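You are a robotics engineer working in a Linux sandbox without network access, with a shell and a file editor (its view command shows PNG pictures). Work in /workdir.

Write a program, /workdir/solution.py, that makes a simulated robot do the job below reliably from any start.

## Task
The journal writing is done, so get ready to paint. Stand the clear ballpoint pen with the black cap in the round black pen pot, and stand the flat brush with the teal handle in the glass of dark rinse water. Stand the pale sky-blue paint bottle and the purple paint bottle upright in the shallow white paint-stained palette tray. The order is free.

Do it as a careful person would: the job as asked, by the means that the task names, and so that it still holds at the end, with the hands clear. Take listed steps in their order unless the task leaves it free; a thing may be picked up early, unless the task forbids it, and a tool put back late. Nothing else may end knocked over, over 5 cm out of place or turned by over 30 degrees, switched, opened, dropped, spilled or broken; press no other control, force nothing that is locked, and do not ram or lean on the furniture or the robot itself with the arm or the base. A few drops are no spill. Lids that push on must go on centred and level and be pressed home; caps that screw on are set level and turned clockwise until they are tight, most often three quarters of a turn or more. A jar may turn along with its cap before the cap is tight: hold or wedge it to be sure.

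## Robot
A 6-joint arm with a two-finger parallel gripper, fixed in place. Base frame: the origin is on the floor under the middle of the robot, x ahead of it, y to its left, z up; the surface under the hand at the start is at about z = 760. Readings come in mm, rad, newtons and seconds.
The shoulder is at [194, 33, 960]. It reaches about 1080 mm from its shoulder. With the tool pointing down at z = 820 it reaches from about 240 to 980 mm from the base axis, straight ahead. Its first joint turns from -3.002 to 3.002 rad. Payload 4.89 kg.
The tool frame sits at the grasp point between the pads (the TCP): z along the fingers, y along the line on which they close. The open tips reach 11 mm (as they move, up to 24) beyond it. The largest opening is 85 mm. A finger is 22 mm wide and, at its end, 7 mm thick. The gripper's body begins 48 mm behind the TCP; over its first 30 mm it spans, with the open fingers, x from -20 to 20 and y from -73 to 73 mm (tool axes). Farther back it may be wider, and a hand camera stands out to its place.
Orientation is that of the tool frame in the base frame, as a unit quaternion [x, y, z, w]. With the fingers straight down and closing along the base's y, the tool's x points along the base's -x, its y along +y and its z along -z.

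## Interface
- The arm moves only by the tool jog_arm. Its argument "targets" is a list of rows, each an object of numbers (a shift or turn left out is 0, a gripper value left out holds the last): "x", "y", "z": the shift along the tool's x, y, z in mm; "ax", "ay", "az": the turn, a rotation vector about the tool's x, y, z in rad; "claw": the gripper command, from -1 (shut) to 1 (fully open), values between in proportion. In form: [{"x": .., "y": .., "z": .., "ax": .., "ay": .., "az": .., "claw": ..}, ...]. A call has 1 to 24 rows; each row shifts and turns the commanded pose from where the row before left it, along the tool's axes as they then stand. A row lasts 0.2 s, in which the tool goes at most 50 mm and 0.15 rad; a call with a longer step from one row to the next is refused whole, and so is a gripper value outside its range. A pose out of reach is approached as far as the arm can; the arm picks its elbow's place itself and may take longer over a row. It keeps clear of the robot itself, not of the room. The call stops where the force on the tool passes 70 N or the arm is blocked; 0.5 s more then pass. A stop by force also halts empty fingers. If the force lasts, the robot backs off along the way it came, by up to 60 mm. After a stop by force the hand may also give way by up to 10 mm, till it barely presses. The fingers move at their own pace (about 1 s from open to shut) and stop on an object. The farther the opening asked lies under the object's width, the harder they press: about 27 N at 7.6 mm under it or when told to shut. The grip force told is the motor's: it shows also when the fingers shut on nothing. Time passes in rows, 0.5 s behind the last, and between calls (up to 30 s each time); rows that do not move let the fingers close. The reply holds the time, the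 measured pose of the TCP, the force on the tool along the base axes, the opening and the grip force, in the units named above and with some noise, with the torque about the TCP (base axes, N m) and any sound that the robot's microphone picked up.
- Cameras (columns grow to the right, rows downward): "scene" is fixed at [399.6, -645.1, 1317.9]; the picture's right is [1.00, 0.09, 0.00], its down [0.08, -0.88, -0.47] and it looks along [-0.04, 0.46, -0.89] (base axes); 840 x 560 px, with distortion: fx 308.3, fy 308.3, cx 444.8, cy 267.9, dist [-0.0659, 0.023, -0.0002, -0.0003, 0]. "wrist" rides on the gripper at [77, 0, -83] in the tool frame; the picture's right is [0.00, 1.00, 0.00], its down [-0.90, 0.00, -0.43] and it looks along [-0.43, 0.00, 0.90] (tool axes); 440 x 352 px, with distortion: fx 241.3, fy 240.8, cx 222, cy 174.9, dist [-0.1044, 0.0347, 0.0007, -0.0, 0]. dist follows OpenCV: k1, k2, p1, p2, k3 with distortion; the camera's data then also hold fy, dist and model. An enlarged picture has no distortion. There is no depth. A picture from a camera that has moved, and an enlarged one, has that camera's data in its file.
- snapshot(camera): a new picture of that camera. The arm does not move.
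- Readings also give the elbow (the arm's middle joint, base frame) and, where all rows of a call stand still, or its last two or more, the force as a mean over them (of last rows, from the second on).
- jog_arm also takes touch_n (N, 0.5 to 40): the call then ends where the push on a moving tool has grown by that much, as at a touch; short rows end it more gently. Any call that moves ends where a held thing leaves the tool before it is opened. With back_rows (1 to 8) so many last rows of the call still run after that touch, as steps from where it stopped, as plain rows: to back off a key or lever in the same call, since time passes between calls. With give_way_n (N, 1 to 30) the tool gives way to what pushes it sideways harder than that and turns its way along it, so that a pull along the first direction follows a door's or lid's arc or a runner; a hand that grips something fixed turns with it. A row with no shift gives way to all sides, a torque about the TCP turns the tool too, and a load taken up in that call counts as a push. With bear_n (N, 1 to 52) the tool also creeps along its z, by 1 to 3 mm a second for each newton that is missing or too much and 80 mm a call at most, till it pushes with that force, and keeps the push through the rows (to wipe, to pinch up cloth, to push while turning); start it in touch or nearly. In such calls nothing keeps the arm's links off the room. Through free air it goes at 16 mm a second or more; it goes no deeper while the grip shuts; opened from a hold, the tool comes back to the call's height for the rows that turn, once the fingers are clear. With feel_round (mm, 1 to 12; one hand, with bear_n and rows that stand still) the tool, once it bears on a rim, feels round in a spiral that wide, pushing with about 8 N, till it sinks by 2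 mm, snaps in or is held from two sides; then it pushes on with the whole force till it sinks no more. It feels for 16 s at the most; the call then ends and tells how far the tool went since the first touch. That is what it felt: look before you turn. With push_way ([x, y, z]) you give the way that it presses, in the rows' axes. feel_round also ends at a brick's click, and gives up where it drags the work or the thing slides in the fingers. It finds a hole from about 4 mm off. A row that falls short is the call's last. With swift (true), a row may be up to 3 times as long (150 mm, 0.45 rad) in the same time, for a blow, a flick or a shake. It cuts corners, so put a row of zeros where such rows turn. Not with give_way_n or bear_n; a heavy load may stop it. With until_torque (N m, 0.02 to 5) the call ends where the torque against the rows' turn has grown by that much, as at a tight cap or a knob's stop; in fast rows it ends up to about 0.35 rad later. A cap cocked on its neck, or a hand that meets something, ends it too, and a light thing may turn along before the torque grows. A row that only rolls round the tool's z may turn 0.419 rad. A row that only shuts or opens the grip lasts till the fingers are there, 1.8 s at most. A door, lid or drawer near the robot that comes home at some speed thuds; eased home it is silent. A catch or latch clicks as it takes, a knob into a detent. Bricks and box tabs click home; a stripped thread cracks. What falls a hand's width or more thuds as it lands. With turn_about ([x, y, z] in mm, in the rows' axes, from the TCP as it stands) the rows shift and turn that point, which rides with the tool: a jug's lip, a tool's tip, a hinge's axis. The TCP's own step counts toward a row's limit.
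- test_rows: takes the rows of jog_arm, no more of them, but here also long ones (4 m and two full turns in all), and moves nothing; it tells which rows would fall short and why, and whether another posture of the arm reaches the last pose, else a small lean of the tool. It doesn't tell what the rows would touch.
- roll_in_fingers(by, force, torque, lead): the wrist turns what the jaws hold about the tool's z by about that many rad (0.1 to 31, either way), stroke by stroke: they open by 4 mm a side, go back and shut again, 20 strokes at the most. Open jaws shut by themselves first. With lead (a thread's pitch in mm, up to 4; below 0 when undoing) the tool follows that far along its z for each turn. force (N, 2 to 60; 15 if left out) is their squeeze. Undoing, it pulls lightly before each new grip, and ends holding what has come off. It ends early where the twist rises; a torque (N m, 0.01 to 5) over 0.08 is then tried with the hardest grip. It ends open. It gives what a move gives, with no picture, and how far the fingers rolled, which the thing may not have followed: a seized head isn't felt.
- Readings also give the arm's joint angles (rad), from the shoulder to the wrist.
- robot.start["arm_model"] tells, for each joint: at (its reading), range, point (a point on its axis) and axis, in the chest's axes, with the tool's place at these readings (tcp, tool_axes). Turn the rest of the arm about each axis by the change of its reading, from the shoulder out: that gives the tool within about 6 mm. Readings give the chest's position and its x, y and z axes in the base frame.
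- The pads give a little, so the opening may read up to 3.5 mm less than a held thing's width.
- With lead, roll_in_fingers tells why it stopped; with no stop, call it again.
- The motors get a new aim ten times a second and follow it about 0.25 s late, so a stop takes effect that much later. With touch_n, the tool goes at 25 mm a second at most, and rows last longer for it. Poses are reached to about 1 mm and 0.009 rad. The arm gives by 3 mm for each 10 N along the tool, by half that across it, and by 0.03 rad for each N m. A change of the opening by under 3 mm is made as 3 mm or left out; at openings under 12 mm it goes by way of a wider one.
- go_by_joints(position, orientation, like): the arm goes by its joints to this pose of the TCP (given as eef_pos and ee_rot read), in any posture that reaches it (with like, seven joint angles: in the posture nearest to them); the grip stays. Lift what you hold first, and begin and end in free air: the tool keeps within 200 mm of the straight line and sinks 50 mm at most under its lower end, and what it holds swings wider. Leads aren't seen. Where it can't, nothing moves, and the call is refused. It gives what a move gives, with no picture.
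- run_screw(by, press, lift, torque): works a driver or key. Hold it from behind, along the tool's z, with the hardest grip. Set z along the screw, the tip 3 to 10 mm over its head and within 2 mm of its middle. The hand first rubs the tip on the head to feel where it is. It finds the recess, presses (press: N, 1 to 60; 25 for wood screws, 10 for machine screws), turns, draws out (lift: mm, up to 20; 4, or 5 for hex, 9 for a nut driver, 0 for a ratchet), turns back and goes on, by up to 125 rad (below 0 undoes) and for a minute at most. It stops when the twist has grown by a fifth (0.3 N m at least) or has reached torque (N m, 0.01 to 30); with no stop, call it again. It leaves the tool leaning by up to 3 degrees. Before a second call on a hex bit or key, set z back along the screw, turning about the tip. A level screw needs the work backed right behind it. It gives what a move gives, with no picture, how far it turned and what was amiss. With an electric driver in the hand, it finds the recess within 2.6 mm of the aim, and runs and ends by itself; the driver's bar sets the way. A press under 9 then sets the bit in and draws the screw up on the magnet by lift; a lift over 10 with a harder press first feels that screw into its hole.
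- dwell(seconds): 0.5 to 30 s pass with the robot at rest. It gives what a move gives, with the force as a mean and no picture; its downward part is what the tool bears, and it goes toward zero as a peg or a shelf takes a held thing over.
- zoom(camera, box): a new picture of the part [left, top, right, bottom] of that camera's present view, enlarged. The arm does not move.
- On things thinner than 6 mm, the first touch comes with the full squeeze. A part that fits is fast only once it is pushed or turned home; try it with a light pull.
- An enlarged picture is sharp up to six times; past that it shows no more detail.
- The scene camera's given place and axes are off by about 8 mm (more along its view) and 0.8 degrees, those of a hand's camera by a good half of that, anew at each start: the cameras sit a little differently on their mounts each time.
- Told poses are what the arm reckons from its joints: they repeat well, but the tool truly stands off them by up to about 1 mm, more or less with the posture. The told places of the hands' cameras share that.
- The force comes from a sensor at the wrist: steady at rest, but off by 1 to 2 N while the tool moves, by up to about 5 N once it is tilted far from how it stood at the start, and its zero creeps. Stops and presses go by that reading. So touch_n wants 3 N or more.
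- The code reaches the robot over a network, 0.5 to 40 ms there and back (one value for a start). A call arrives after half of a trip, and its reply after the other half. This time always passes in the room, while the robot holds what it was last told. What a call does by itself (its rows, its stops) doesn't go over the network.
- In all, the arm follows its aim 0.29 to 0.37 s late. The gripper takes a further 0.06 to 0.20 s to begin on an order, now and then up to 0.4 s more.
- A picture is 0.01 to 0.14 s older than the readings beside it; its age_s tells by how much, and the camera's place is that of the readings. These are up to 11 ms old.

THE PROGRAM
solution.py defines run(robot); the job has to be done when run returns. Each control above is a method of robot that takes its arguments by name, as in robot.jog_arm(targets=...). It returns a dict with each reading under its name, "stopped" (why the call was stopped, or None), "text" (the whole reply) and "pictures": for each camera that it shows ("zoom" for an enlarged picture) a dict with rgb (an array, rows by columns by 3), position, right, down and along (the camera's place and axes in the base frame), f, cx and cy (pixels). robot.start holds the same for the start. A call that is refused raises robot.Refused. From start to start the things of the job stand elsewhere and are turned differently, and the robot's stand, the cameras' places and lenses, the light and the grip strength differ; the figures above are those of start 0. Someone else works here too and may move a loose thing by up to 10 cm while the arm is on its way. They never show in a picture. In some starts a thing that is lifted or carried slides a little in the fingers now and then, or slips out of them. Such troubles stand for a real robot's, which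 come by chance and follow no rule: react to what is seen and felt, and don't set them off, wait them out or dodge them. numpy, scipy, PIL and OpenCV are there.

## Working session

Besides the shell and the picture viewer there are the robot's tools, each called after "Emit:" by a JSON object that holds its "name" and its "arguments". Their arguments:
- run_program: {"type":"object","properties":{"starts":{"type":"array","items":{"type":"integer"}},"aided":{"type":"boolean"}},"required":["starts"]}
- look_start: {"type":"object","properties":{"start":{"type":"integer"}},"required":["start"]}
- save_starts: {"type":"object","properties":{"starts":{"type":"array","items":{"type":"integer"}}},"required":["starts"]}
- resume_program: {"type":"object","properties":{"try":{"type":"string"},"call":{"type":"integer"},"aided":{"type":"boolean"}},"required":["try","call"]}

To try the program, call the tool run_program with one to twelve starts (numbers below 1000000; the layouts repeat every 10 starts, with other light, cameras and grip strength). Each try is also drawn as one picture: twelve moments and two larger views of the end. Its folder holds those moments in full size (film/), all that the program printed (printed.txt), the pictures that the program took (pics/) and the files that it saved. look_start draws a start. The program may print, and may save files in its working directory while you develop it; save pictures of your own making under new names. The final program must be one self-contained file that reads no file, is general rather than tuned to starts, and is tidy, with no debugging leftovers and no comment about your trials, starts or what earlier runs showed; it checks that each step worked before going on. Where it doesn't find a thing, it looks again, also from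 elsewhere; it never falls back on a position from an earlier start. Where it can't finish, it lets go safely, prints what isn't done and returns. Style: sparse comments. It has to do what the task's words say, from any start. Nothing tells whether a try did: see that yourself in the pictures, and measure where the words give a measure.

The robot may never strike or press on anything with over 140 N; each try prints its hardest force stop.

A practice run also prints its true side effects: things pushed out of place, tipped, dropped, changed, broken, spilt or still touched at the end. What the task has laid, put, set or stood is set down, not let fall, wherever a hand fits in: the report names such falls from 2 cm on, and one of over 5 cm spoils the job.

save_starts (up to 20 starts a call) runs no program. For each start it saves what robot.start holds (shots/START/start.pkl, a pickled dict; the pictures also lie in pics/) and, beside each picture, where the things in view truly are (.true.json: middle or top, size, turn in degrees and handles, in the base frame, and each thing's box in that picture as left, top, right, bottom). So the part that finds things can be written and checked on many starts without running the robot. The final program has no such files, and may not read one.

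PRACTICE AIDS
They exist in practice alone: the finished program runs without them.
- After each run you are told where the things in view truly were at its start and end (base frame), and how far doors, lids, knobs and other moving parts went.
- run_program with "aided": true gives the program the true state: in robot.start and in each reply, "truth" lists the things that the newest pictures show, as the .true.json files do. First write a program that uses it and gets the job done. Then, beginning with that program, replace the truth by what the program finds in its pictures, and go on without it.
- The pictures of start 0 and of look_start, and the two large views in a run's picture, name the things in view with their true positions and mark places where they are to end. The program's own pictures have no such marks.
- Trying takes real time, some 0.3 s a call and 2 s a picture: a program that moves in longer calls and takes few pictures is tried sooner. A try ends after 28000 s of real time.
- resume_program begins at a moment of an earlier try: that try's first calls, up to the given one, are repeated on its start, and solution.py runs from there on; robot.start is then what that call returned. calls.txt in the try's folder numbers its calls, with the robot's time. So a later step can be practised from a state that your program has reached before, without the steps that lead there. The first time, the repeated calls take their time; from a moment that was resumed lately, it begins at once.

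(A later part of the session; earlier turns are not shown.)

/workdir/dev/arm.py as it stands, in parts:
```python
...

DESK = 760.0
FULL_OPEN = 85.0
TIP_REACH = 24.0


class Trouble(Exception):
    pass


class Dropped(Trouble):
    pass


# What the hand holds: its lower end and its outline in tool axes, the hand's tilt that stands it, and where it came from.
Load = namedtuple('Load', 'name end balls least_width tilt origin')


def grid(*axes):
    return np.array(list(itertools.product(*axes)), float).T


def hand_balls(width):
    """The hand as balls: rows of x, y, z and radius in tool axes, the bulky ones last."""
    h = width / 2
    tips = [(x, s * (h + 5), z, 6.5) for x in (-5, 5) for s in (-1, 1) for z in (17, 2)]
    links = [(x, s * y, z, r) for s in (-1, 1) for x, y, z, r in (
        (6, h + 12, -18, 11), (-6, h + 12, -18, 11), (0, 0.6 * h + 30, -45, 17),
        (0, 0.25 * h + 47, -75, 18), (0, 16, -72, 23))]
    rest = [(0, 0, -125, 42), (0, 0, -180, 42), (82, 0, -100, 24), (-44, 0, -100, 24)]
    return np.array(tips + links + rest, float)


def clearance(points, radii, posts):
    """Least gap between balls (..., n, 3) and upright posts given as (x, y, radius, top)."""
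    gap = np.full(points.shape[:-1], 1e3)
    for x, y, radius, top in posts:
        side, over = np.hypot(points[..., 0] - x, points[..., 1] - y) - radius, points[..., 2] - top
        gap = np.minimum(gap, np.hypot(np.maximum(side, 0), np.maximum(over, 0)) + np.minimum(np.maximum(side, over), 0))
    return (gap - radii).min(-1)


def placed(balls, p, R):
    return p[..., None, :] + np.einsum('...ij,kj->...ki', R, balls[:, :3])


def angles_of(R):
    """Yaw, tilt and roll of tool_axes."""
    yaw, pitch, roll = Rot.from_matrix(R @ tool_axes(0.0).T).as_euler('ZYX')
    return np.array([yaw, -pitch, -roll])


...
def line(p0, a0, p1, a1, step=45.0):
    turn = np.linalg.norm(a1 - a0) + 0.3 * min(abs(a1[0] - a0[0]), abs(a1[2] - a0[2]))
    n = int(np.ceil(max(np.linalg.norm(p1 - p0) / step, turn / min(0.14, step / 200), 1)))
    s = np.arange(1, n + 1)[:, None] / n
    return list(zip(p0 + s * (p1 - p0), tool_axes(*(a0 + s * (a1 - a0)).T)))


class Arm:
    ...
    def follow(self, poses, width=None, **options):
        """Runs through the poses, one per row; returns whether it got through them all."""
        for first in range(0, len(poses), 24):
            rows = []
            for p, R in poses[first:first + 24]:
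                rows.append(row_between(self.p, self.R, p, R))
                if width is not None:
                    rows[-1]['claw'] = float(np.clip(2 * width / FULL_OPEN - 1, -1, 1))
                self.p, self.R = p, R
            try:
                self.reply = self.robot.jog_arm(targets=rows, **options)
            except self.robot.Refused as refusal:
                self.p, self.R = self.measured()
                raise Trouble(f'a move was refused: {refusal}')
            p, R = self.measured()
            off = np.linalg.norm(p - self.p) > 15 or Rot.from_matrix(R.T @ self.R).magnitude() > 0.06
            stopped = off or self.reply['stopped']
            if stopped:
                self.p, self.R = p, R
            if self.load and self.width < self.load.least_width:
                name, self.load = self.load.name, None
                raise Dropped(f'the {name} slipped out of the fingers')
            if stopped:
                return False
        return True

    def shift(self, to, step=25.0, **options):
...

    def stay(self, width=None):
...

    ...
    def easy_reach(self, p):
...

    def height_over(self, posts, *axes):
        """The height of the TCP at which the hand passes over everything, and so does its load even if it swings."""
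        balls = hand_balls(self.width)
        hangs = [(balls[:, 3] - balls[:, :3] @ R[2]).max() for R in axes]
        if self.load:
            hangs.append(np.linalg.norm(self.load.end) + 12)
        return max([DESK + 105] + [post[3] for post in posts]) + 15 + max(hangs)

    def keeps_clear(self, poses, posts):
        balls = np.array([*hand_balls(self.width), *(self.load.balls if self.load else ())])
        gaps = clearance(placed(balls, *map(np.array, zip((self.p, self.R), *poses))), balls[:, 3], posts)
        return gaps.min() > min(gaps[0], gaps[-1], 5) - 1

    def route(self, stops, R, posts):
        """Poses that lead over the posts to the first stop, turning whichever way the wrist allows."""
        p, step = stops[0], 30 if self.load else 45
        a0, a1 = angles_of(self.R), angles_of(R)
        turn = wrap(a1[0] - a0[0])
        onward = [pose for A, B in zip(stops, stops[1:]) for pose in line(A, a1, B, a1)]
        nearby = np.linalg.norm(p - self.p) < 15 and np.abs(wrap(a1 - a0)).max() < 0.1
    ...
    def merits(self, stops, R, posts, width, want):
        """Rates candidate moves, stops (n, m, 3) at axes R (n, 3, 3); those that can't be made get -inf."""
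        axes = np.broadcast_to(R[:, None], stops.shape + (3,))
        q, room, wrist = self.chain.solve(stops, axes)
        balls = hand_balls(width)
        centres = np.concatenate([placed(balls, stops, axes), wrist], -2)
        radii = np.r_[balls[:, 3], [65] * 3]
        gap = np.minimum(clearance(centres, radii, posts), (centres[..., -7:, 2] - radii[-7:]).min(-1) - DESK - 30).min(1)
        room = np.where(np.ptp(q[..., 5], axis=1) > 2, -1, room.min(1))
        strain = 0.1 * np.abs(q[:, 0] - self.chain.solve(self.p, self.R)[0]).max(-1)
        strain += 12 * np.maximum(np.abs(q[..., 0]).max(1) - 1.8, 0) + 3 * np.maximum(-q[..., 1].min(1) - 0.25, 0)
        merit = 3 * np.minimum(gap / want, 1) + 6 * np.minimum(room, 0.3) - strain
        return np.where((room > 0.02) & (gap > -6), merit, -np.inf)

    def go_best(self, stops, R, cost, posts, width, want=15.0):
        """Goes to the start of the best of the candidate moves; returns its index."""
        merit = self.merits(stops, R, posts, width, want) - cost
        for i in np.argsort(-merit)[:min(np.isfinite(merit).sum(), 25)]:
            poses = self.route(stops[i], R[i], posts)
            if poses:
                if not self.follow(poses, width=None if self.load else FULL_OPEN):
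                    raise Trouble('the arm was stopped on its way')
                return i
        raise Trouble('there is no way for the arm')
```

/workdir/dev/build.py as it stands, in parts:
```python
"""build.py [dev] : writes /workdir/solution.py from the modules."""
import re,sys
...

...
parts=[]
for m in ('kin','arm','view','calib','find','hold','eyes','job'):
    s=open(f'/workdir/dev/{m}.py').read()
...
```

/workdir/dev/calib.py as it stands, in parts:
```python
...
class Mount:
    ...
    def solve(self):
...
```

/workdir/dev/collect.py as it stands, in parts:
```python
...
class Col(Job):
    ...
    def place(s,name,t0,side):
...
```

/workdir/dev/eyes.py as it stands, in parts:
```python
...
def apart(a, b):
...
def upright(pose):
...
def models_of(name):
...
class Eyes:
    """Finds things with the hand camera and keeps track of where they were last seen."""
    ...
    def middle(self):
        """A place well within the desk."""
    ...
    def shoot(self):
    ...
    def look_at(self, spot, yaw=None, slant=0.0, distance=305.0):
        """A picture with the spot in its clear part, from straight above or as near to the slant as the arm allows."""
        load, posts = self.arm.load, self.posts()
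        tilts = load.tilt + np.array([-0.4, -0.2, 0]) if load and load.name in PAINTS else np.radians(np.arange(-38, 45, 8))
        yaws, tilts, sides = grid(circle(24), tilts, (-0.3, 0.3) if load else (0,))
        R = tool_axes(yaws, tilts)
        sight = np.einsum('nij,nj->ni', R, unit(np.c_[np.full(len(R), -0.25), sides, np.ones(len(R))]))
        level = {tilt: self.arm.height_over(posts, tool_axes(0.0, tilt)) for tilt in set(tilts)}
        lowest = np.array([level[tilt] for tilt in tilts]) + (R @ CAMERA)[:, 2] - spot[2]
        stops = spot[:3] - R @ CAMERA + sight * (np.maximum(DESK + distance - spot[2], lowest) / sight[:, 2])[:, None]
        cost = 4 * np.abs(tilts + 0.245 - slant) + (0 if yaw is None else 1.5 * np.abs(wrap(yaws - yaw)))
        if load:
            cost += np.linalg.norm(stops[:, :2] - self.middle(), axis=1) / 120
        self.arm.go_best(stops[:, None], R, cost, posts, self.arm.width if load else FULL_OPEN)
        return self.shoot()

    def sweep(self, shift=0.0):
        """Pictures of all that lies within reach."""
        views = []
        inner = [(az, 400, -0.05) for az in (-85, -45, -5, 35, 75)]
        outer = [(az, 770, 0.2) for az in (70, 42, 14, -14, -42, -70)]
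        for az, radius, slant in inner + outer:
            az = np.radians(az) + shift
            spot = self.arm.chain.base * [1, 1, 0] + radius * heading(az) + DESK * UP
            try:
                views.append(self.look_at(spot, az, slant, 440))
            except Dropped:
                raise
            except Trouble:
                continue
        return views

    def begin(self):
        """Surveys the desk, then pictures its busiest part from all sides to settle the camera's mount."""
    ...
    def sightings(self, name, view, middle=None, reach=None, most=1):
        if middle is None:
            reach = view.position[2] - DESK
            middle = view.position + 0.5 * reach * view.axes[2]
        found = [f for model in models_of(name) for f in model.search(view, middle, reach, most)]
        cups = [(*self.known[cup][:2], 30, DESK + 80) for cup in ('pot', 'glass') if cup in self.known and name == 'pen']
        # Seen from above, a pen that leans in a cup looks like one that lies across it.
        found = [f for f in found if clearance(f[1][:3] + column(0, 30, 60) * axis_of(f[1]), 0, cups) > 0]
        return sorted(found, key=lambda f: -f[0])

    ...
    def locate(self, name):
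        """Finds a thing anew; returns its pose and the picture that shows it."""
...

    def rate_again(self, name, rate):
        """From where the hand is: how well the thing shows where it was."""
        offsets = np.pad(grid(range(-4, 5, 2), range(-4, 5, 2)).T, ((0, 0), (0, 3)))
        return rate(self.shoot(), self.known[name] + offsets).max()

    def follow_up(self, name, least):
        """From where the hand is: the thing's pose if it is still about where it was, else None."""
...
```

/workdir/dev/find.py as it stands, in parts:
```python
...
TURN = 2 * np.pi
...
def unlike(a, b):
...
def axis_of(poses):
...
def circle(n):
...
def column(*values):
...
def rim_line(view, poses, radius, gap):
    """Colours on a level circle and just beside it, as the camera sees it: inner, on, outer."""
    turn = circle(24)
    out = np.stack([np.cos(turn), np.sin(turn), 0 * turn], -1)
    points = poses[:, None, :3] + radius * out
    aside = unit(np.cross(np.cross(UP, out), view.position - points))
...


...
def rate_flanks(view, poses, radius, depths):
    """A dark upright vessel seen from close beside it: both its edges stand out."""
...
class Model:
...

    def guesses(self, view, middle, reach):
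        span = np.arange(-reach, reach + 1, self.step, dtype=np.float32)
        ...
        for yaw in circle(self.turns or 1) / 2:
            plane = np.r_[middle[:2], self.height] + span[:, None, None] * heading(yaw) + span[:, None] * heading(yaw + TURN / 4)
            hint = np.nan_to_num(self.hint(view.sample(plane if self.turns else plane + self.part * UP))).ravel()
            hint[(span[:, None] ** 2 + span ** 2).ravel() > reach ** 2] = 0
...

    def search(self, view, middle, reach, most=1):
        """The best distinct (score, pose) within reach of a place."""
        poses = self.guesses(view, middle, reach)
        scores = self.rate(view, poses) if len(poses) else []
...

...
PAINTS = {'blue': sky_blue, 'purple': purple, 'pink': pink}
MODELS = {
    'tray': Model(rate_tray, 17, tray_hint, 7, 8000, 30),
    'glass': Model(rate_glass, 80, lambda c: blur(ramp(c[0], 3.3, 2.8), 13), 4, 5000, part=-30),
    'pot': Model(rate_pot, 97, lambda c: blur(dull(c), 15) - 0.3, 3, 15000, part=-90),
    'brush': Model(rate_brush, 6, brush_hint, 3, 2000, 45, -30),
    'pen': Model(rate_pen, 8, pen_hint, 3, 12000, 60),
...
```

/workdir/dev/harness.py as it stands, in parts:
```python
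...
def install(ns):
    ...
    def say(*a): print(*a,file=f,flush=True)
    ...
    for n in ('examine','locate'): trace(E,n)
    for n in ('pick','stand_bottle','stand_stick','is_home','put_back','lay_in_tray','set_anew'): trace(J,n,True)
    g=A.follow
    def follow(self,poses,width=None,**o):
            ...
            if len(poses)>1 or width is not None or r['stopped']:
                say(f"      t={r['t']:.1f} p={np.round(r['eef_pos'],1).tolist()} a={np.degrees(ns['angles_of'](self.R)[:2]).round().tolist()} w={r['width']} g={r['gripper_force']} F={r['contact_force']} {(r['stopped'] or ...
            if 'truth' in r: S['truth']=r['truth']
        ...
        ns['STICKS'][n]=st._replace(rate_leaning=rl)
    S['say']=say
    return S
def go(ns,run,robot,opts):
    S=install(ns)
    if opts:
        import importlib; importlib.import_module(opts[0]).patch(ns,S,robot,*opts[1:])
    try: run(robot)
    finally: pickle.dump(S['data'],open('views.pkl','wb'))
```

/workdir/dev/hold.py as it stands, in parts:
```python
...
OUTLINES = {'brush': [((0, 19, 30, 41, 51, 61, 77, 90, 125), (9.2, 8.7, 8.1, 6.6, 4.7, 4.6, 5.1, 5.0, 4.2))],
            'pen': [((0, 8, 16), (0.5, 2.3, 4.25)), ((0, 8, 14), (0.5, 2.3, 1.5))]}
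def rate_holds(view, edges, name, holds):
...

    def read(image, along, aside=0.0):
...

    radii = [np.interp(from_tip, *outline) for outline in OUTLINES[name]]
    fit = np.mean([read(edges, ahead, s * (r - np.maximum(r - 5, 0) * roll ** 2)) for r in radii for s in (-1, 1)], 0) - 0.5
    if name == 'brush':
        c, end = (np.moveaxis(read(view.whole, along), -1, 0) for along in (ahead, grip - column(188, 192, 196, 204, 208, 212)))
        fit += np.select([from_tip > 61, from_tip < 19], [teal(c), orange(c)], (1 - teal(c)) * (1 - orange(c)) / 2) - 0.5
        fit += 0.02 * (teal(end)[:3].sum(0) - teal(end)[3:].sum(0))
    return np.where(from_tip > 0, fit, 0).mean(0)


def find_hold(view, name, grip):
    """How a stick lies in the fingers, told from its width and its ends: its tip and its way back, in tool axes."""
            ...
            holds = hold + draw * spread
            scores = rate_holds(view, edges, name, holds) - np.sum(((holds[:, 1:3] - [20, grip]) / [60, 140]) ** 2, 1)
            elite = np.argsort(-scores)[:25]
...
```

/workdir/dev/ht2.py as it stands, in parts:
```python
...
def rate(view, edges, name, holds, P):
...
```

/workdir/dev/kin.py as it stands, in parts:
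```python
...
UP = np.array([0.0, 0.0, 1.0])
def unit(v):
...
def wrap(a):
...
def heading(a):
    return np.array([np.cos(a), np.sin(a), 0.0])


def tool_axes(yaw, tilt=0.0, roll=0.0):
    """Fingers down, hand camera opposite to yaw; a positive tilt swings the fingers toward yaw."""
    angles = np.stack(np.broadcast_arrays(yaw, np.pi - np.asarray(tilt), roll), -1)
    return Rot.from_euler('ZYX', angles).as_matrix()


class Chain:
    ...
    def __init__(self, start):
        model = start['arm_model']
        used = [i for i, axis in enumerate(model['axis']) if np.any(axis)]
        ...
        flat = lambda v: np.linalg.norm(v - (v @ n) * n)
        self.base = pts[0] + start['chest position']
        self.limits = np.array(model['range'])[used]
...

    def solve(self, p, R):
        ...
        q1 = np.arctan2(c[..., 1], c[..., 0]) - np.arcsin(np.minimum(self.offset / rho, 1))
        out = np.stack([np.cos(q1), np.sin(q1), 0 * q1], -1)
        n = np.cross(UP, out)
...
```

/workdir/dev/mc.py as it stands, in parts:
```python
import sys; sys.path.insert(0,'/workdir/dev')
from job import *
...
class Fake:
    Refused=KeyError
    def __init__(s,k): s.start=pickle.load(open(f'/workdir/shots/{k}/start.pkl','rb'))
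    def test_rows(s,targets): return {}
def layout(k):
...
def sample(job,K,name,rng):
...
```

```bash
cd /workdir/dev; mkdir -p v3 && cp kin.py arm.py view.py calib.py find.py hold.py eyes.py job.py v3/ && python - <<'E'
import re
def sub(f,a,b,n=1):
    s=open(f).read(); assert s.count(a)>=1,(f,a); open(f,'w').write(s.replace(a,b) if n==0 else s.replace(a,b,n))
sub('kin.py','''    angles = np.stack(np.broadcast_arrays(yaw, np.pi - np.asarray(tilt), roll), -1)
    return Rot.from_euler('ZYX', angles).as_matrix()''','''    angles = np.stack(np.broadcast_arrays(yaw, roll, np.pi - np.asarray(tilt)), -1)
    return Rot.from_euler('ZXY', angles).as_matrix()''')
s=open('arm.py').read()
a=s.index('DESK = '); b=s.index('def clearance')
s=s[:a]+'''DESK = 760.0
FULL_OPEN = 85.0
LEAN = np.radians(31)

# Length, radius with a margin, width between the pads, distance of the lower end from the pose, and lean when stood.
Shape = namedtuple('Shape', 'length radius width foot lean')
BOTTLE = Shape(99, 19, 35, 44, 0)
SHAPES = {'blue': BOTTLE, 'purple': BOTTLE, 'brush': Shape(200, 10, 10, 100, LEAN), 'pen': Shape(165, 6, 10, 72, LEAN)}


class Trouble(Exception):
    pass


class Dropped(Exception):
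    pass


class Load:
    """What the hand holds: its lower end, its way up and its outline in tool axes, and the hand's tilt that stands it."""

    def __init__(self, name, end, along):
        self.name, self.end, self.along, self.shape = name, end, along, SHAPES[name]
        length, radius = self.shape[:2]
        self.balls = [(*(end + s * along), radius) for s in np.arange(radius / 2, length, radius / 2)]
        self.tilt = np.arctan2(-along[0], -along[2]) - self.shape.lean


def grid(*axes):
    return np.array(list(itertools.product(*axes)), float).T


def tip_reach(width):
    return 24 - 13 * (width / FULL_OPEN) ** 2.5


def hand_balls(width):
    """The hand as balls: rows of x, y, z and radius in tool axes, the bulky ones last."""
    finger = [(x, 5, z, 6.5, 0.5) for x in (-5, 5) for z in (17, 2)]
    finger += [(6, 12, -18, 11, 0.5), (-6, 12, -18, 11, 0.5), (0, 30, -45, 17, 0.3), (0, 47, -75, 18, 0.125), (0, 16, -72, 23, 0)]
    body = [(0, 0, -125, 42, 0), (0, 0, -180, 42, 0), (82, 0, -100, 24, 0), (-44, 0, -100, 24, 0)]
    balls = np.concatenate([finger, np.multiply(finger, (1, -1, 1, 1, -1)), body])
    return balls[:, :4] + np.multiply.outer(width, np.outer(balls[:, 4], (0, 1, 0, 0)))


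'''+s[b:]
open('arm.py','w').write(s)
sub('arm.py',"np.einsum('...ij,kj->...ki', R, balls[:, :3])","balls[..., :3] @ np.swapaxes(R, -1, -2)")
sub('arm.py','''    yaw, pitch, roll = Rot.from_matrix(R @ tool_axes(0.0).T).as_euler('ZYX')
    return np.array([yaw, -pitch, -roll])''','''    yaw, roll, pitch = Rot.from_matrix(R @ tool_axes(0.0).T).as_euler('ZXY')
    return np.array([yaw, -pitch, roll])''')
sub('arm.py',"np.linalg.norm(a1 - a0) + 0.3 * min(abs(a1[0] - a0[0]), abs(a1[2] - a0[2]))","np.linalg.norm(a1 - a0) * (1 + max(abs(a0[2]), abs(a1[2])) / 2)")
sub('arm.py','''            try:
                self.reply = self.robot.jog_arm(targets=rows, **options)''','''            before = self.width
            try:
                self.reply = self.robot.jog_arm(targets=rows, **options)''')
sub('arm.py','''            if self.load and self.width < self.load.least_width:
                name, self.load = self.load.name, None
                raise Dropped(f'the {name} slipped out of the fingers')
            if stopped:
                return False
        return True
''','''            if self.load:
                self.check_load(before)
            if stopped:
                return False
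        return True

    def check_load(self, before):
        load = self.load
        if self.width < 0.6 * load.shape.width - 3:
            self.load = None
            raise Dropped(load.name)
        if self.width < before - 4:
            print(f'the {load.name} has slid to its thin end')
            self.load = Load(load.name, load.end - 47 * load.along, load.along)
''')
sub('arm.py','''        balls = hand_balls(width)
        centres = np.concatenate([placed(balls, stops, axes), wrist], -2)
        radii = np.r_[balls[:, 3], [65] * 3]''','''        centres = np.concatenate([placed(hand_balls(np.reshape(width, (-1, 1))), stops, axes), wrist], -2)
        radii = np.r_[hand_balls(0)[:, 3], [65] * 3]''')
sub('arm.py',"strain += 12 * np.maximum","strain += 40 * np.maximum")
sub('arm.py','''        for i in np.argsort(-merit)[:min(np.isfinite(merit).sum(), 25)]:
            poses = self.route(stops[i], R[i], posts)
            if poses:
                if not self.follow(poses, width=None if self.load else FULL_OPEN):
                    raise Trouble('the arm was stopped on its way')
                return i
''','''        wrists = stops[:, -1] - self.chain.hand * R[..., 2]
        for _ in range(min(np.isfinite(merit).sum(), 25)):
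            i = merit.argmax()
            poses = self.route(stops[i], R[i], posts)
            if poses:
                if not self.follow(poses, width=None if self.load else FULL_OPEN):
                    raise Trouble('the arm was stopped on its way')
                return i
            merit -= np.linalg.norm(wrists - wrists[i], axis=1) < 30
            merit[i] = -np.inf
''')
sub('view.py','''    h = width / 2
    end = TIP_REACH - 13 * (width / FULL_OPEN) ** 2.5
''','''    h, end = width / 2, tip_reach(width)
''')
sub('hold.py','''    radii = [np.interp(from_tip, *outline) for outline in OUTLINES[name]]
    fit = np.mean([read(edges, ahead, s * (r - np.maximum(r - 5, 0) * roll ** 2)) for r in radii for s in (-1, 1)], 0) - 0.5
''','''    def edge_at(radius):
        return (read(edges, ahead, -radius) + read(edges, ahead, radius)) / 2

    radii = [np.interp(from_tip, *outline) for outline in OUTLINES[name]]
    radii = [r - np.maximum(r - 5, 0) * roll ** 2 for r in radii]
    fit = np.mean([edge_at(r) for r in radii], 0) - 0.3 * edge_at(radii[0] + 2) - 0.41
''')
sub('hold.py',"fit += 0.02 *","fit += 0.035 *")
sub('hold.py',"np.sum(((holds[:, 1:3] - [20, grip]) / [60, 140]) ** 2, 1)","np.sum(((holds[:, 1:4] - [20, grip, 0]) / [60, 140, 8]) ** 2, 1)")
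sub('find.py','''    def guesses(self, view, middle, reach):''','''    def guesses(self, view, middle, reach, lift):''')
sub('find.py','''            plane = np.r_[middle[:2], self.height] + span[:, None, None] * heading(yaw) + span[:, None] * heading(yaw + TURN / 4)
''','''            plane = span[:, None, None] * heading(yaw) + span[:, None] * heading(yaw + TURN / 4)
            plane += np.r_[middle[:2], self.height + lift]
''')
sub('find.py','''    def search(self, view, middle, reach, most=1):
        """The best distinct (score, pose) within reach of a place."""
        poses = self.guesses(view, middle, reach)''','''    def search(self, view, middle, reach, most=1, lift=0.0):
        """The best distinct (score, pose) within reach of a place, on the desk or lifted above it."""
        poses = self.guesses(view, middle, reach, lift)''')
# eyes
sub('eyes.py','''        tilts = load.tilt + np.array([-0.4, -0.2, 0]) if load and load.name in PAINTS else np.radians(np.arange(-38, 45, 8))
        yaws, tilts, sides = grid(circle(24), tilts, (-0.3, 0.3) if load else (0,))''','''        yaws, tilts, sides = grid(circle(24), np.radians(range(-38, 45, 8)), (-0.3, 0.3) if load else (0,))''')
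sub('eyes.py','''            except Dropped:
                raise
            except Trouble:
                continue
        return views''','''            except Trouble:
                continue
        return views''')
sub('eyes.py','''                    except Dropped:
                        raise
''','')
sub('eyes.py','''        cups = [(*self.known[cup][:2], 30, DESK + 80) for cup in ('pot', 'glass') if cup in self.known and name == 'pen']
        # Seen from above, a pen that leans in a cup looks like one that lies across it.
        found = [f for f in found if clearance(f[1][:3] + column(0, 30, 60) * axis_of(f[1]), 0, cups) > 0]
        return''','''        for cup in [self.known[cup] for cup in ('pot', 'glass') if cup in self.known and name in ('brush', 'pen')]:
            # A stick can't lie through a cup, but it can lie across its rim.
            solid = [(*cup[:2], 30, cup[2])]
            found = [f for f in found if clearance(f[1][:3] + column(0, 30, 60) * axis_of(f[1]), 0, solid) > 0]
            if apart(cup, middle) < reach:
                found += MODELS[name].search(view, cup, 80, lift=cup[2] - DESK - 2)
        return''')
sub('eyes.py','''    def rate_again(self, name, rate):
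        """From where the hand is: how well the thing shows where it was."""
        offsets = np.pad(grid(range(-4, 5, 2), range(-4, 5, 2)).T, ((0, 0), (0, 3)))
        return rate(self.shoot(), self.known[name] + offsets).max()
''','''    def clear_spots(self, radius):
        """The barest places between the things on the desk, best first."""
        things = np.array([(*pose[:2], DESK) for pose in self.known.values()])
        spots = np.array([a + s * (b - a) for a, b in itertools.product(things, repeat=2) for s in (0.25, 0.45)])
        rings = np.array([r * radius * heading(a) for r in (0.3, 0.65, 1) for a in circle(24)])
        clutter = np.ones(len(spots))
        for view in self.overview:
            c = view.sample(spots[:, None] + rings)
            clutter = np.fmin(clutter, unlike(c, np.roll(c, 1, -1)).mean(1))
        free = clearance(spots[:, None], radius, self.posts() + [(x, y, 50, DESK + 60) for x, y, _ in things])
        awkward = np.array([apart(spot, self.arm.easy_reach(spot)) + apart(spot, self.middle()) / 4 for spot in spots])
        return spots[np.argsort(clutter + np.maximum(40 - free, 0) / 200 + awkward / 1000)]

    def rate_again(self, view, name, rate):
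        """How well the thing shows where it was."""
        offsets = np.pad(grid(range(-4, 5, 2), range(-4, 5, 2)).T, ((0, 0), (0, 3)))
        return rate(view, self.known[name] + offsets).max()
''')
E
cat > grip.py <<'E'
from eyes import *

# A stick's grips from its tip, its cup's floor and inner radius, and how stick and cup are rated.
Stick = namedtuple('Stick', 'grips floor rest rate_leaning rate_cup')
STICKS = {'brush': Stick((120, 112, 130, 142, 154), DESK + 9, 30, rate_leaning_brush,
                         lambda view, poses: rate_flanks(view, poses, 34, range(30, 46, 3))),
          'pen': Stick((131, 124, 138, 145), DESK + 6, 32, rate_leaning_pen,
                       lambda view, poses: rate_flanks(view, poses, 40, range(3, 40, 5)))}

# Ways to take a thing: stops (above, near, there), tool axes, opening and cost; the thing's lower end and its way up
# in tool axes; and whether it can be stood from that grip or has to be laid down better first.
Grasps = namedtuple('Grasps', 'stops axes opening cost end along final')


def both_ways(*degrees):
    return np.radians([0, *degrees, *np.negative(degrees)])


def in_tool(vectors, R):
    return (vectors[..., None, :] @ R)[..., 0, :]


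def tips_advance(name, opening, R):
    """How far the fingertips sink as they shut on the thing."""
    return (tip_reach(SHAPES[name].width) - tip_reach(opening)) * -R[..., 2, 2]


def standing_grasps(pose):
    yaw, tilt = grid(circle(72), np.radians([0, 10, 20, 30, 40, -30, -45, -58]))
    R = tool_axes(yaw, tilt)
    stops = pose[:3] - 28.5 * UP - column(95, 62, 0) * R[:, None, :, 2]
    cost = np.abs(tilt - 0.2) + 3 * (tilt < 0)
    return Grasps(stops, R, np.full(len(R), 52), cost, -60 * R[:, 2], R[:, 2], np.full(len(R), True))


def lying_grasps(name, pose, posts):
    """The fingers may shut askew: the thing then turns square to them."""
    shape = SHAPES[name]
    if name in PAINTS:
        grip, side, turn, tilt, roll = grid((56, 45, 34), (0, np.pi), both_ways(6, 12, 22, 32), both_ways(22, 33, 45, 52),
                                            both_ways(14, 26))
        final = (grip > 50) & np.where(side, tilt > 0.3, tilt < -0.7)
        cost = np.abs(grip - np.where(final, 56, 45)) / 30 + np.where(final, side / 3 + np.abs(tilt), 5 + np.abs(tilt))
        yaw, heights = pose[3], column(110, 55, 0)
    else:
        grips = STICKS[name].grips
        grip, side, turn, tilt, roll = grid((*grips, 95, 70, 45), (0, np.pi), both_ways(4, 8, 13, 22, 33, 45),
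                                            both_ways(10, 20, 33), [0])
        final = (grip > 100) & (side == 0) & (tilt < 0.4)
        cost = np.abs(grip - grips[0]) / 40 + np.where(final, 8 * np.abs(tilt), 5 + 3 * np.abs(tilt))
        yaw, heights = pose[3] + np.pi, column(95, 32, 0)
    R, along = tool_axes(yaw + side + turn, tilt, roll), heading(yaw + turn)
    opening = shape.width / np.cos(turn) + 22 * np.abs(np.tan(turn)) + 20 * (1 - np.abs(roll))
    corner = np.c_[np.full(len(R), 11), opening / 2 + 7, tip_reach(opening)]
    rise = np.sum(np.abs(R[:, 2]) * corner, 1) + tips_advance(name, opening, R) - shape.width / 2
    held = pose[:3] + (grip - shape.foot)[:, None] * heading(yaw)
    there = held + (rise / R[:, 2, 2])[:, None] * R[..., 2]
    end = held - grip[:, None] * along
    turned = end[:, None] + np.linspace(shape.radius, shape.length - shape.radius, 9)[:, None] * along[:, None]
    cost += 3 * np.abs(turn) + 4 * np.abs(roll) + np.clip(-clearance(turned, shape.width / 2, posts), 0, 10) / 2
    cost[corner[:, 1] * np.abs(np.sin(roll)) > 15] = np.inf
    return Grasps(there[:, None] + heights * UP, R, opening, cost, in_tool(end - there, R), in_tool(along, R), final)


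def grasps_of(name, pose, posts):
    return standing_grasps(pose) if upright(pose) else lying_grasps(name, pose, posts)
E
python - <<'E'
def sub(f,a,b):
    s=open(f).read(); assert s.count(a)==1,(f,a,s.count(a)); open(f,'w').write(s.replace(a,b))
import os; os.chdir('/workdir/dev')
sub('kin.py',"    return np.array([np.cos(a), np.sin(a), 0.0])","    return np.stack([np.cos(a), np.sin(a), np.zeros_like(a)], -1)")
sub('kin.py',"out = np.stack([np.cos(q1), np.sin(q1), 0 * q1], -1)","out = heading(q1)")
sub('find.py','''    turn = circle(24)
    out = np.stack([np.cos(turn), np.sin(turn), 0 * turn], -1)
''','''    out = heading(circle(24))
''')
sub('eyes.py',"np.array([r * radius * heading(a) for r in (0.3, 0.65, 1) for a in circle(24)])","np.concatenate([r * radius * heading(circle(24)) for r in (0.3, 0.65, 1)])")
sub('build.py',"'eyes','job'","'eyes','grip','job'")
E
cat > job.py <<'E'
from grip import *

HOMES = {'blue': 'tray', 'purple': 'tray', 'brush': 'glass', 'pen': 'pot'}
WORDING = {'blue': 'the sky-blue bottle is not standing in the tray', 'purple': 'the purple bottle is not standing in the tray',
           'brush': 'the brush is not standing in the glass', 'pen': 'the pen is not standing in the pot'}


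class Job:
    def __init__(self, robot):
        self.arm = Arm(robot)
        self.eyes = Eyes(robot, self.arm)
        self.undone = list(HOMES)
        self.missed = []

    def close_in(self, name):
        """Brings the open fingers just short of the thing, checking that it is still there; returns the grasp."""
        arm, eyes, doubted = self.arm, self.eyes, None
        for _ in range(4):
            pose, _ = eyes.locate(name)
            sure, doubted = doubted is not None and apart(doubted, pose) < 4, pose
            posts = eyes.posts(without=name)
            stops, R, opening, cost = grasps_of(name, pose, posts)[:4]
            for old in self.missed:
                cost += 4 * np.exp(-np.linalg.norm(stops[:, 2] - old.stops[2], axis=1) / 15 - np.abs(R - old.axes).max((1, 2)))
            i = arm.go_best(stops, R, cost, posts, opening, want=7)
            seen = pose if sure else eyes.follow_up(name, 0.5)
            if seen is None:
                continue
            eyes.known[name] = seen
            grasp = Grasps(*(v[i] for v in grasps_of(name, seen, posts)))
            a0, a1 = angles_of(arm.R), angles_of(grasp.axes)
            arm.follow(line(arm.p, a0, grasp.stops[0], a0 + wrap(a1 - a0)), width=grasp.opening)
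            if not arm.shift(grasp.stops[1], 5, touch_n=5):
                self.missed.append(grasp)
            elif sure or eyes.follow_up(name, 0.42) is not None:
                return grasp
            arm.shift(grasp.stops[0])
        raise Trouble(f'the hand could not get at the {name}')

    def pick(self, name):
        """Takes the thing up; returns whether it can be stood from this grip."""
        arm, grasp = self.arm, self.close_in(name)
        there = grasp.stops[2]
        if upright(self.eyes.known[name]):
            reached = arm.shift(there, 5, touch_n=5)
        else:
            touched = not (arm.shift(there + 14 * UP, 4, touch_n=4) and arm.shift(there - 14 * UP, 1.5, touch_n=4))
            arm.shift(arm.p + tips_advance(name, grasp.opening, arm.R) * UP if touched else there)
            reached = arm.p[2] < there[2] + 35
        if reached:
            arm.stay(0)
        if not reached or abs(arm.width - SHAPES[name].width) > 4.5:
            self.missed.append(grasp)
            arm.stay(grasp.opening)
            arm.shift(grasp.stops[0])
            raise Trouble(f'the fingers missed the {name}')
        arm.load = Load(name, grasp.end, grasp.along)
        arm.shift(arm.p + 60 * UP, 15)
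        return grasp.final

    def release(self, opening):
        arm = self.arm
        arm.load = None
        arm.stay(opening)
        arm.shift(arm.p - 65 * arm.R[:, 2], 20)

    def set_aside(self):
        """Sets the load down on a bare spot, turned so that it can be taken well."""
        arm, eyes, load = self.arm, self.eyes, self.arm.load
        name, posts, opening = load.name, eyes.posts(), load.shape.width + 20
        stands = name in PAINTS and abs(load.tilt) < 0.9
        R = tool_axes(circle(12), load.tilt if stands else np.arctan(-load.along[2] / load.along[0]))
        along, model = R @ load.along, models_of(name)[0 if stands else -1]
        spot = np.r_[eyes.clear_spots(load.shape.length / 2 + 20)[0, :2], model.height]
        poses = [np.r_[spot, np.arctan2(u[1], u[0]) + np.pi * (name in STICKS), stands * TURN / 4] for u in along]
        options = [grasps_of(name, pose, posts) for pose in poses]
        cost = np.array([(g.cost - arm.merits(g.stops, g.axes, posts, g.opening, 15)).min() for g in options])
        there = spot - R @ load.end - (88.5 if stands else load.shape.foot) * along
        try:
            i = arm.go_best(there[:, None] + column(110, 35) * UP, R, cost, posts, opening)
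            eyes.known[name] = poses[i]
            arm.shift(there[i] + 35 * UP, 5, touch_n=4)
        except Trouble:
            eyes.known[name] = np.r_[arm.p[:2], DESK, 0, 0]
        arm.shift(np.r_[arm.p[:2], DESK], 2.5, touch_n=4)
        arm.shift(arm.p + UP)
        self.release(opening)

    def stand_bottle(self, name, tray, sure):
        arm, eyes, load = self.arm, self.eyes, self.arm.load
        posts = eyes.posts()
        yaw, along, across = grid(circle(36), (-38, 38, -60, 60, -78, 78, 0), (0, -20, 20))
        R = tool_axes(yaw, load.tilt)
        foot = tray[:3] + along[:, None] * heading(tray[3]) + across[:, None] * heading(tray[3] + TURN / 4) - 13 * UP
        there = foot - R @ load.end
        free = clearance(foot[:, None] + 25 * UP, 17.5, [post for post in posts if post[3] > DESK + 25])
        cost = np.abs(np.abs(along) - 38) / 25 + np.abs(across) / 25 + np.maximum(35 - free, 0) / 4
        stops = np.stack([there + 115 * UP, there + 60 * UP, there, there - 65 * R[..., 2]], 1)
        i = arm.go_best(stops, R, cost, posts, 55, want=25)
        arm.shift(there[i] + 28 * UP, 5, touch_n=5)
        if sure or eyes.rate_again(eyes.shoot(), 'tray', rate_tray) > 0.55:
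            touched = not arm.shift(there[i] - 25 * UP, 2.5, touch_n=4)
            if touched and arm.p[2] - there[i, 2] < (36 if sure else 11):
                eyes.known[name] = np.r_[foot[i] + 88.5 * UP, 0, TURN / 4]
                self.release(55)
                return True
        arm.shift(stops[i, 0])
        return False

    def holds_as_thought(self, view, tolerance):
        """Whether the stick lies in the fingers as believed; if not, the belief is put right."""
        load = self.arm.load
        end, along = find_hold(view, load.name, np.linalg.norm(load.end - 20 * UP))
        if np.linalg.norm(end - load.end) < tolerance:
            return True
        print(f'the {load.name} has shifted in the fingers')
        self.arm.load = Load(load.name, end, along)
        return False

    def aim_stick(self, name, cup):
        """Brings the stick's tip over the cup, anew if it has swung in the fingers; returns the hand's way in."""
        arm, eyes = self.arm, self.eyes
        yaw, depth = circle(36), cup[2] - STICKS[name].floor
        for tolerance in (15, 17, 19, 22):
            R = tool_axes(yaw, arm.load.tilt)
            over = cup[:3] - R @ arm.load.end
            there = over - depth * UP - heading(yaw) * depth * np.tan(LEAN) / 2
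            stops = np.stack([over + 30 * UP, over, there, there - 65 * R[..., 2]], 1)
            i = arm.go_best(stops, R, 0, eyes.posts(), 30)
            if self.holds_as_thought(eyes.shoot(), tolerance):
                return over[i], there[i]
        raise Trouble(f'the {name} does not stay put in the fingers')

    def stand_stick(self, name, cup, sure):
        arm, eyes = self.arm, self.eyes
        over, there = self.aim_stick(name, cup)
        inside = arm.shift(over - 10 * UP, 5, touch_n=4) and arm.shift(there + 22 * UP, 5, touch_n=4)
        view = eyes.shoot()
        if inside and self.holds_as_thought(view, 30) and (sure or eyes.rate_again(view, HOMES[name], STICKS[name].rate_cup) > 0.8):
            if not arm.shift(there - 18 * UP, 1.5, touch_n=3) or sure:
                arm.shift(arm.p + 1.5 * UP)
                pose = np.r_[arm.p + arm.R @ arm.load.end, angles_of(arm.R)[0] + np.pi, LEAN - TURN / 4]
                pose[:3] -= SHAPES[name].foot * axis_of(pose)
                eyes.leaning[name] = pose
                eyes.known.pop(name)
                self.release(32)
                return True
        arm.shift(over)
        arm.shift(over + 30 * UP)
        return False

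    def stand(self, name):
        """Stands the load in its home. A home that was in doubt but is found unmoved is taken as sure."""
        doubted = None
        for _ in range(4):
            home, _ = self.eyes.locate(HOMES[name])
            sure, doubted = doubted is not None and apart(doubted, home) < 6, home
            if (self.stand_stick if name in STICKS else self.stand_bottle)(name, home, sure):
                return
        raise Trouble(f'the {name} would not go into the {HOMES[name]}')

    def set_anew(self, name):
        """Lifts a stick that has fallen into its cup, and sets it down there."""
        arm, pose, shape = self.arm, self.eyes.leaning.pop(name), SHAPES[name]
        top = pose[:3] + (shape.foot + 22 - shape.length) * axis_of(pose) + 12 * UP
        stops = np.stack([top + column(75, 0) * UP] * 2)
        arm.go_best(stops, tool_axes(pose[3] + np.array([0, np.pi])), 0, self.eyes.posts(), 50)
        self.eyes.leaning[name] = pose
        arm.stay(50)
        if arm.shift(top, 5, touch_n=4):
            arm.stay(0)
            arm.shift(top + 30 * UP, 10)
            arm.shift(top - 8 * UP, 1.5, touch_n=3)
        self.release(50)

    def leans_in_cup(self, name):
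        """Whether two views, one of them from the side, agree on the stick standing on the cup's floor."""
        eyes, stick = self.eyes, STICKS[name]
        cup, view = eyes.locate(HOMES[name])
        x, y, side = grid(range(-40, 41, 4), range(-40, 41, 4), circle(90))
        rim, tip = heading(side), np.c_[x, y, np.full(len(x), stick.floor - cup[2])]
        fits = (np.hypot(x, y) < stick.rest + 8) & (np.sum(tip * rim, 1) < -20)
        u = unit(tip - stick.rest * rim)[fits]
        poses = np.c_[cup[:3] + tip[fits] - SHAPES[name].foot * u, np.arctan2(u[:, 1], u[:, 0]), np.arcsin(u[:, 2])]
        scores = [stick.rate_leaning(view, poses)]
        if scores[0].max() > 0.3 or name in eyes.leaning:
            likely = poses[scores[0].argmax()] if scores[0].max() > 0.5 else eyes.leaning.get(name, poses[scores[0].argmax()])
            for turn in sorted((-TURN / 4, TURN / 4), key=lambda t: abs(wrap(likely[3] + t - angles_of(self.arm.R)[0]))):
                scores.append(stick.rate_leaning(eyes.look_at(cup, likely[3] + turn, 0.45), poses))
                agreed = np.sort(scores, 0)[-2]
                if agreed.max() > 0.45:
                    eyes.leaning[name] = poses[agreed.argmax()]
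                    return True
        if eyes.leaning.pop(name, None) is not None:
            eyes.known[name] = np.r_[cup[:2], DESK, 0, 0]
        return False

    def is_home(self, name):
        if name in STICKS:
            return self.leans_in_cup(name)
        tray, _ = self.eyes.locate('tray')
        pose, _ = self.eyes.locate(name)
        along, across = (abs((pose - tray)[:3] @ heading(tray[3] + turn)) for turn in (0, TURN / 4))
        return upright(pose) and along < 96 and across < 46

    def bring_home(self, name):
        """Looks whether the thing is where it belongs and takes it there if not; returns (done, had to be moved)."""
        arm, moved, fallen = self.arm, False, False
        for attempts_left in range(7, -1, -1):
            try:
                if arm.load:
                    self.set_aside()
                home = self.is_home(name)
                if home and not fallen or not attempts_left:
                    return home, moved
                moved, fallen = True, False
                if home and name in STICKS:
                    self.set_anew(name)
                elif self.pick(name):
                    self.stand(name)
            except Dropped as dropped:
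                print(f'the {dropped} slipped out of the fingers; looking for it')
                fallen = True
                self.eyes.known[str(dropped)] = np.r_[arm.p[:2], DESK, 0, 0]
            except Trouble as trouble:
                print(trouble)
        return False, moved

    def work(self):
        self.eyes.begin()
        for name in ('pot', 'glass'):
            try:
                self.eyes.locate(name)
            except Trouble as trouble:
                print(trouble)
        for _ in range(3):
            results = {name: self.bring_home(name) for name in HOMES}
            self.undone = [name for name, (done, _) in results.items() if not done]
            if not any(moved for _, moved in results.values()):
                break

    def finish(self):
        arm = self.arm
        if arm.load:
            self.set_aside()
        arm.shift(np.r_[arm.p[:2], max(arm.p[2], arm.height_over(self.eyes.posts(), arm.R) + 30)])


def run(robot):
    job = Job(robot)
    for stage in (job.work, job.finish):
        try:
            stage()
        except Exception as trouble:
            print(f'stopped: {trouble!r}')
    for name in job.undone:
        print(f'Not done: {WORDING[name]}.')
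    if not job.undone:
        print('Done: the pen, the brush and both bottles are in their places.')
E
cat > mc2.py <<'E'
from mc import *
import time
def best(job,name,pose):
    posts=job.eyes.posts(without=name); g=grasps_of(name,pose,posts); m=job.arm.merits(g.stops,g.axes,posts,g.opening,7)-g.cost; i=m.argmax()
    return (Grasps(*(v[i] for v in g)) if np.isfinite(m[i]) else None)
def desc(job,g,pose):
    if g is None: return 'NONE'
    a=np.degrees(angles_of(g.axes)).round(); q=job.arm.chain.solve(g.stops[2],g.axes)[0]
    return f"final={g.final} yaw-rel={np.degrees(wrap(np.radians(a[0])-pose[3])).round()} tilt={a[1]} roll={a[2]} open={g.opening:.0f} cost={g.cost:.1f} there={g.stops[2].round()} end={g.end.round()} q1={q[0]:.2f}"
if __name__=='__main__':
    job=Job(Fake(0)); K=layout(0); job.eyes.known=dict(K); print(job.arm.chain.limits.round(2).tolist())
    for n,p in [('brush',K['brush']),('pen',K['pen']),('blue',K['blue']),('brush',np.r_[-30,-612,766,np.radians(48),0]),('brush',np.r_[-86,-586,766,np.radians(48),0]),('purple',np.r_[932,-502,780,np.radians(-121),0]),('purple',np.r_[950,-515,780,np.radians(-121),0]),('purple',np.r_[738,244,780,np.radians(200),0])]:
        t=time.time(); print(n,p.round(1),desc(job,best(job,n,p),p),round(time.time()-t,2))
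    job.eyes.known={}
    for r in range(880,1100,20):
        row=''
        for a in range(0,360,15):
            g=best(job,'blue',np.r_[60+r,0,780,np.radians(a),0]); row+='.' if g is None else 'F' if g.final else 'r'
        print(r,row,best(job,'blue',np.r_[60+r,0,851.5,0,TURN/4]) is not None)
E
python mc2.py
```

```text
[[-2.97, 2.97], [-1.66, 1.95], [0.03, 2.86], [-1.15, 4.76], [-2.97, 2.97], [-3.05, 3.05]]
brush [  14.  -586.   766.     0.9    0. ] final=True yaw-rel=172.0 tilt=20.0 roll=0.0 open=33 cost=3.2 there=[   7. -596.  787.] end=[113.  -0. -18.] q1=-1.80 0.28
pen [ 363.  -661.   768.    -3.1    0. ] final=True yaw-rel=-180.0 tilt=-0.0 roll=0.0 open=30 cost=0.0 there=[ 422. -656.  787.] end=[131.   0.  19.] q1=-1.25 0.25
blue [ 8.670e+02 -4.380e+02  8.515e+02  6.000e-01  1.600e+00] final=True yaw-rel=-105.0 tilt=10.0 roll=0.0 open=52 cost=0.0 there=[ 867. -438.  823.] end=[10. -0. 59.] q1=-0.62 0.09
brush [ -30.  -612.   766.     0.8    0. ] final=True yaw-rel=147.0 tilt=20.0 roll=0.0 open=46 cost=4.7 there=[ -31. -619.  787.] end=[105.   0. -16.] q1=-1.81 0.26
brush [ -86.  -586.   766.     0.8    0. ] final=True yaw-rel=147.0 tilt=20.0 roll=0.0 open=46 cost=4.7 there=[ -87. -593.  787.] end=[105.   0. -16.] q1=-1.92 0.26
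purple [ 932.  -502.   780.    -2.1    0. ] final=False yaw-rel=-168.0 tilt=-0.0 roll=-26.0 open=51 cost=7.8 there=[ 929. -491.  797.] end=[-34.   0.  19.] q1=-0.69 0.6
purple [ 950.  -515.   780.    -2.1    0. ] NONE 0.59
purple [738.  244.  780.    3.5   0. ] final=True yaw-rel=-180.0 tilt=22.0 roll=0.0 open=55 cost=1.4 there=[724. 239. 788.] end=[-52.   0.  29.] q1=0.13 0.54
880 rrFFFFFFFFFFFFFFFFFFFFFr True
900 rrrFFFFFFFFFFFFFFFFFFFrr True
920 rrrrFFFFFFFFFFFFFFFFFrrr True
940 rrrrFFFFFFFFFFFFFFFFFrrr True
960 rrrrFFFFFFFFFFFFFFFFFrrr True
980 rrrrrFFFFFFFFFFFFFFFrrrr True
1000 rrrrrrFFFFFFFFFFFFFrrrrr True
1020 rrrrrrFFFFFFFFFFFFFrrrrr True
1040 rrrrrr.FFFFFFFFFFF.rrrrr True
1060 rrrrrr..FFFFFFFFFF..rrrr True
1080 rrrrr...FFFFFFFFF...rrrr False
```

```bash
cd /workdir/dev; sed -i 's/np.abs(q\[..., 0\]).max(1) - 1.8, 0)/np.abs(q[..., 0]).max(1) - 1.84, 0)/' arm.py; grep -n "strain +=" arm.py
python - <<'E'
s=open('/workdir/dev/harness.py').read()
s=s.replace("'put_back','lay_in_tray',","'set_aside',")
s=s.replace("a={np.degrees(ns['angles_of'](self.R)[:2])","a={np.degrees(ns['angles_of'](self.R))")
s=s.replace("""    S['say']=say
""","""    gc=J.close_in
    def ci(self,name):
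        g=gc(self,name); say('   grasp',name,'final',g.final,'open',round(float(g.opening)),'cost',round(float(g.cost),1),'there',g.stops[2].round(1),'end',g.end.round()); return g
    J.close_in=ci
    ns['print']=lambda *a:(print(*a),say('PRINT',*a))
    S['say']=say
""")
s=s.replace("""    S=install(ns)
""","""    S=install(ns)
    if 'arm_model' not in robot.start:
        robot.start['arm_model']=pickle.load(open('/workdir/shots/0/start.pkl','rb'))['arm_model']; S['say']('model from file')
""")
open('/workdir/dev/harness.py','w').write(s)
import pickle,numpy as np
for k in (0,1,5):
    d=pickle.load(open(f'/workdir/shots/{k}/start.pkl','rb')); print(d['chest position'],np.array(d['arm_model']['point'])[0],d['eef_pos'])
E
python build.py dev; for s in 310 314; do python lp.py 033_start$s 170 270 | grep -o "SNAP.*" | cut -c1-70 | head -26; echo; done
```

```text
205:        strain += 40 * np.maximum(np.abs(q[..., 0]).max(1) - 1.84, 0) + 3 * np.maximum(-q[..., 1].min(1) - 0.25, 0)
[-0.0, -0.1, 960.0] [60.  0.  0.] [312.7, -465.0, 1155.3]
[-0.0, 0.2, 959.9] [60.  0.  0.] [251.9, -465.8, 1083.6]
[-0.0, -0.1, 960.0] [60.  0.  0.] [394.6, 215.3, 1093.0]
1319 lines

SNAP 171 t=238.3 cam=[122, -516, 964] at=[59, -586]
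SNAP 175 t=244.0 cam=[123, -517, 901] at=[79, -564]
SNAP 186 t=256.8 cam=[270, -348, 1065] at=[234, -397]
SNAP 190 t=260.2 cam=[71, -573, 1065] at=[63, -633]
SNAP 194 t=263.2 cam=[85, -538, 964] at=[33, -618]
SNAP 198 t=268.8 cam=[83, -539, 900] at=[48, -593]
SNAP 207 t=282.8 cam=[342, -321, 1103] at=[370, -384]
SNAP 211 t=288.4 cam=[342, -342, 951] at=[-1550, -505]
SNAP 215 t=292.6 cam=[306, -352, 1061] at=[73, -331]
SNAP 219 t=298.8 cam=[327, -354, 981] at=[157, -339]
SNAP 227 t=310.1 cam=[271, -348, 1082] at=[212, -374]
SNAP 231 t=313.9 cam=[286, -250, 1064] at=[256, -461]
SNAP 235 t=317.5 cam=[87, -696, 1074] at=[138, -735]
SNAP 239 t=337.9 cam=[364, -660, 1074] at=[415, -699]
SNAP 242 t=344.6 cam=[382, -659, 965] at=[287, -666]
SNAP 246 t=350.2 cam=[380, -660, 903] at=[315, -665]
SNAP 255 t=363.9 cam=[179, -661, 1194] at=[147, -581]
SNAP 259 t=368.7 cam=[143, -723, 987] at=[-1836, 203]
SNAP 263 t=376.0 cam=[168, -736, 889] at=[-940, -218]
```

```bash
cd /workdir/runs; tail -2 033_start310/calls.txt; tail -2 033_start314/calls.txt; grep -n snapshot 033_start310/calls.txt | sed -n 36,46p; python ../dev/lp.py 033_start314 100 170 | grep -o "SNAP.*"
```

```text
2610 542.3 s snapshot
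2611 543.4 s jog_arm
423 576.3 s snapshot
424 577.4 s jog_arm
134:134 190.2 s snapshot
138:138 200.7 s snapshot
142:142 206.2 s snapshot
146:146 211.8 s snapshot
151:151 216.6 s snapshot
155:155 219.0 s snapshot
309:309 226.8 s snapshot
313:313 231.1 s snapshot
467:467 238.8 s snapshot
471:471 243.4 s snapshot
625:625 251.4 s snapshot
SNAP 100 t=144.5 cam=[868, -473, 1064] at=[808, -480]
SNAP 103 t=146.9 cam=[869, -472, 1065] at=[809, -480]
SNAP 106 t=152.6 cam=[877, -317, 939] at=[864, -568]
SNAP 110 t=157.0 cam=[878, -333, 911] at=[867, -544]
SNAP 117 t=168.0 cam=[626, -30, 1065] at=[674, -68]
SNAP 120 t=173.2 cam=[856, -452, 1066] at=[801, -476]
SNAP 123 t=176.2 cam=[894, -493, 1066] at=[878, -490]
SNAP 126 t=178.5 cam=[894, -495, 1065] at=[877, -492]
SNAP 129 t=183.1 cam=[626, -32, 1065] at=[603, -88]
SNAP 132 t=187.5 cam=[894, -494, 1065] at=[876, -490]
SNAP 135 t=189.7 cam=[895, -496, 1065] at=[877, -492]
SNAP 138 t=194.0 cam=[624, -31, 1065] at=[601, -87]
SNAP 141 t=198.4 cam=[893, -495, 1065] at=[876, -492]
SNAP 144 t=200.9 cam=[895, -494, 1066] at=[878, -492]
SNAP 147 t=205.2 cam=[625, -31, 1064] at=[601, -88]
SNAP 150 t=209.4 cam=[895, -492, 1066] at=[876, -490]
SNAP 153 t=211.8 cam=[894, -495, 1065] at=[875, -493]
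SNAP 156 t=216.1 cam=[626, -31, 1065] at=[603, -87]
SNAP 159 t=220.4 cam=[894, -494, 1065] at=[876, -491]
SNAP 163 t=225.6 cam=[271, -349, 1064] at=[217, -373]
SNAP 167 t=235.2 cam=[80, -561, 1065] at=[73, -620]
```

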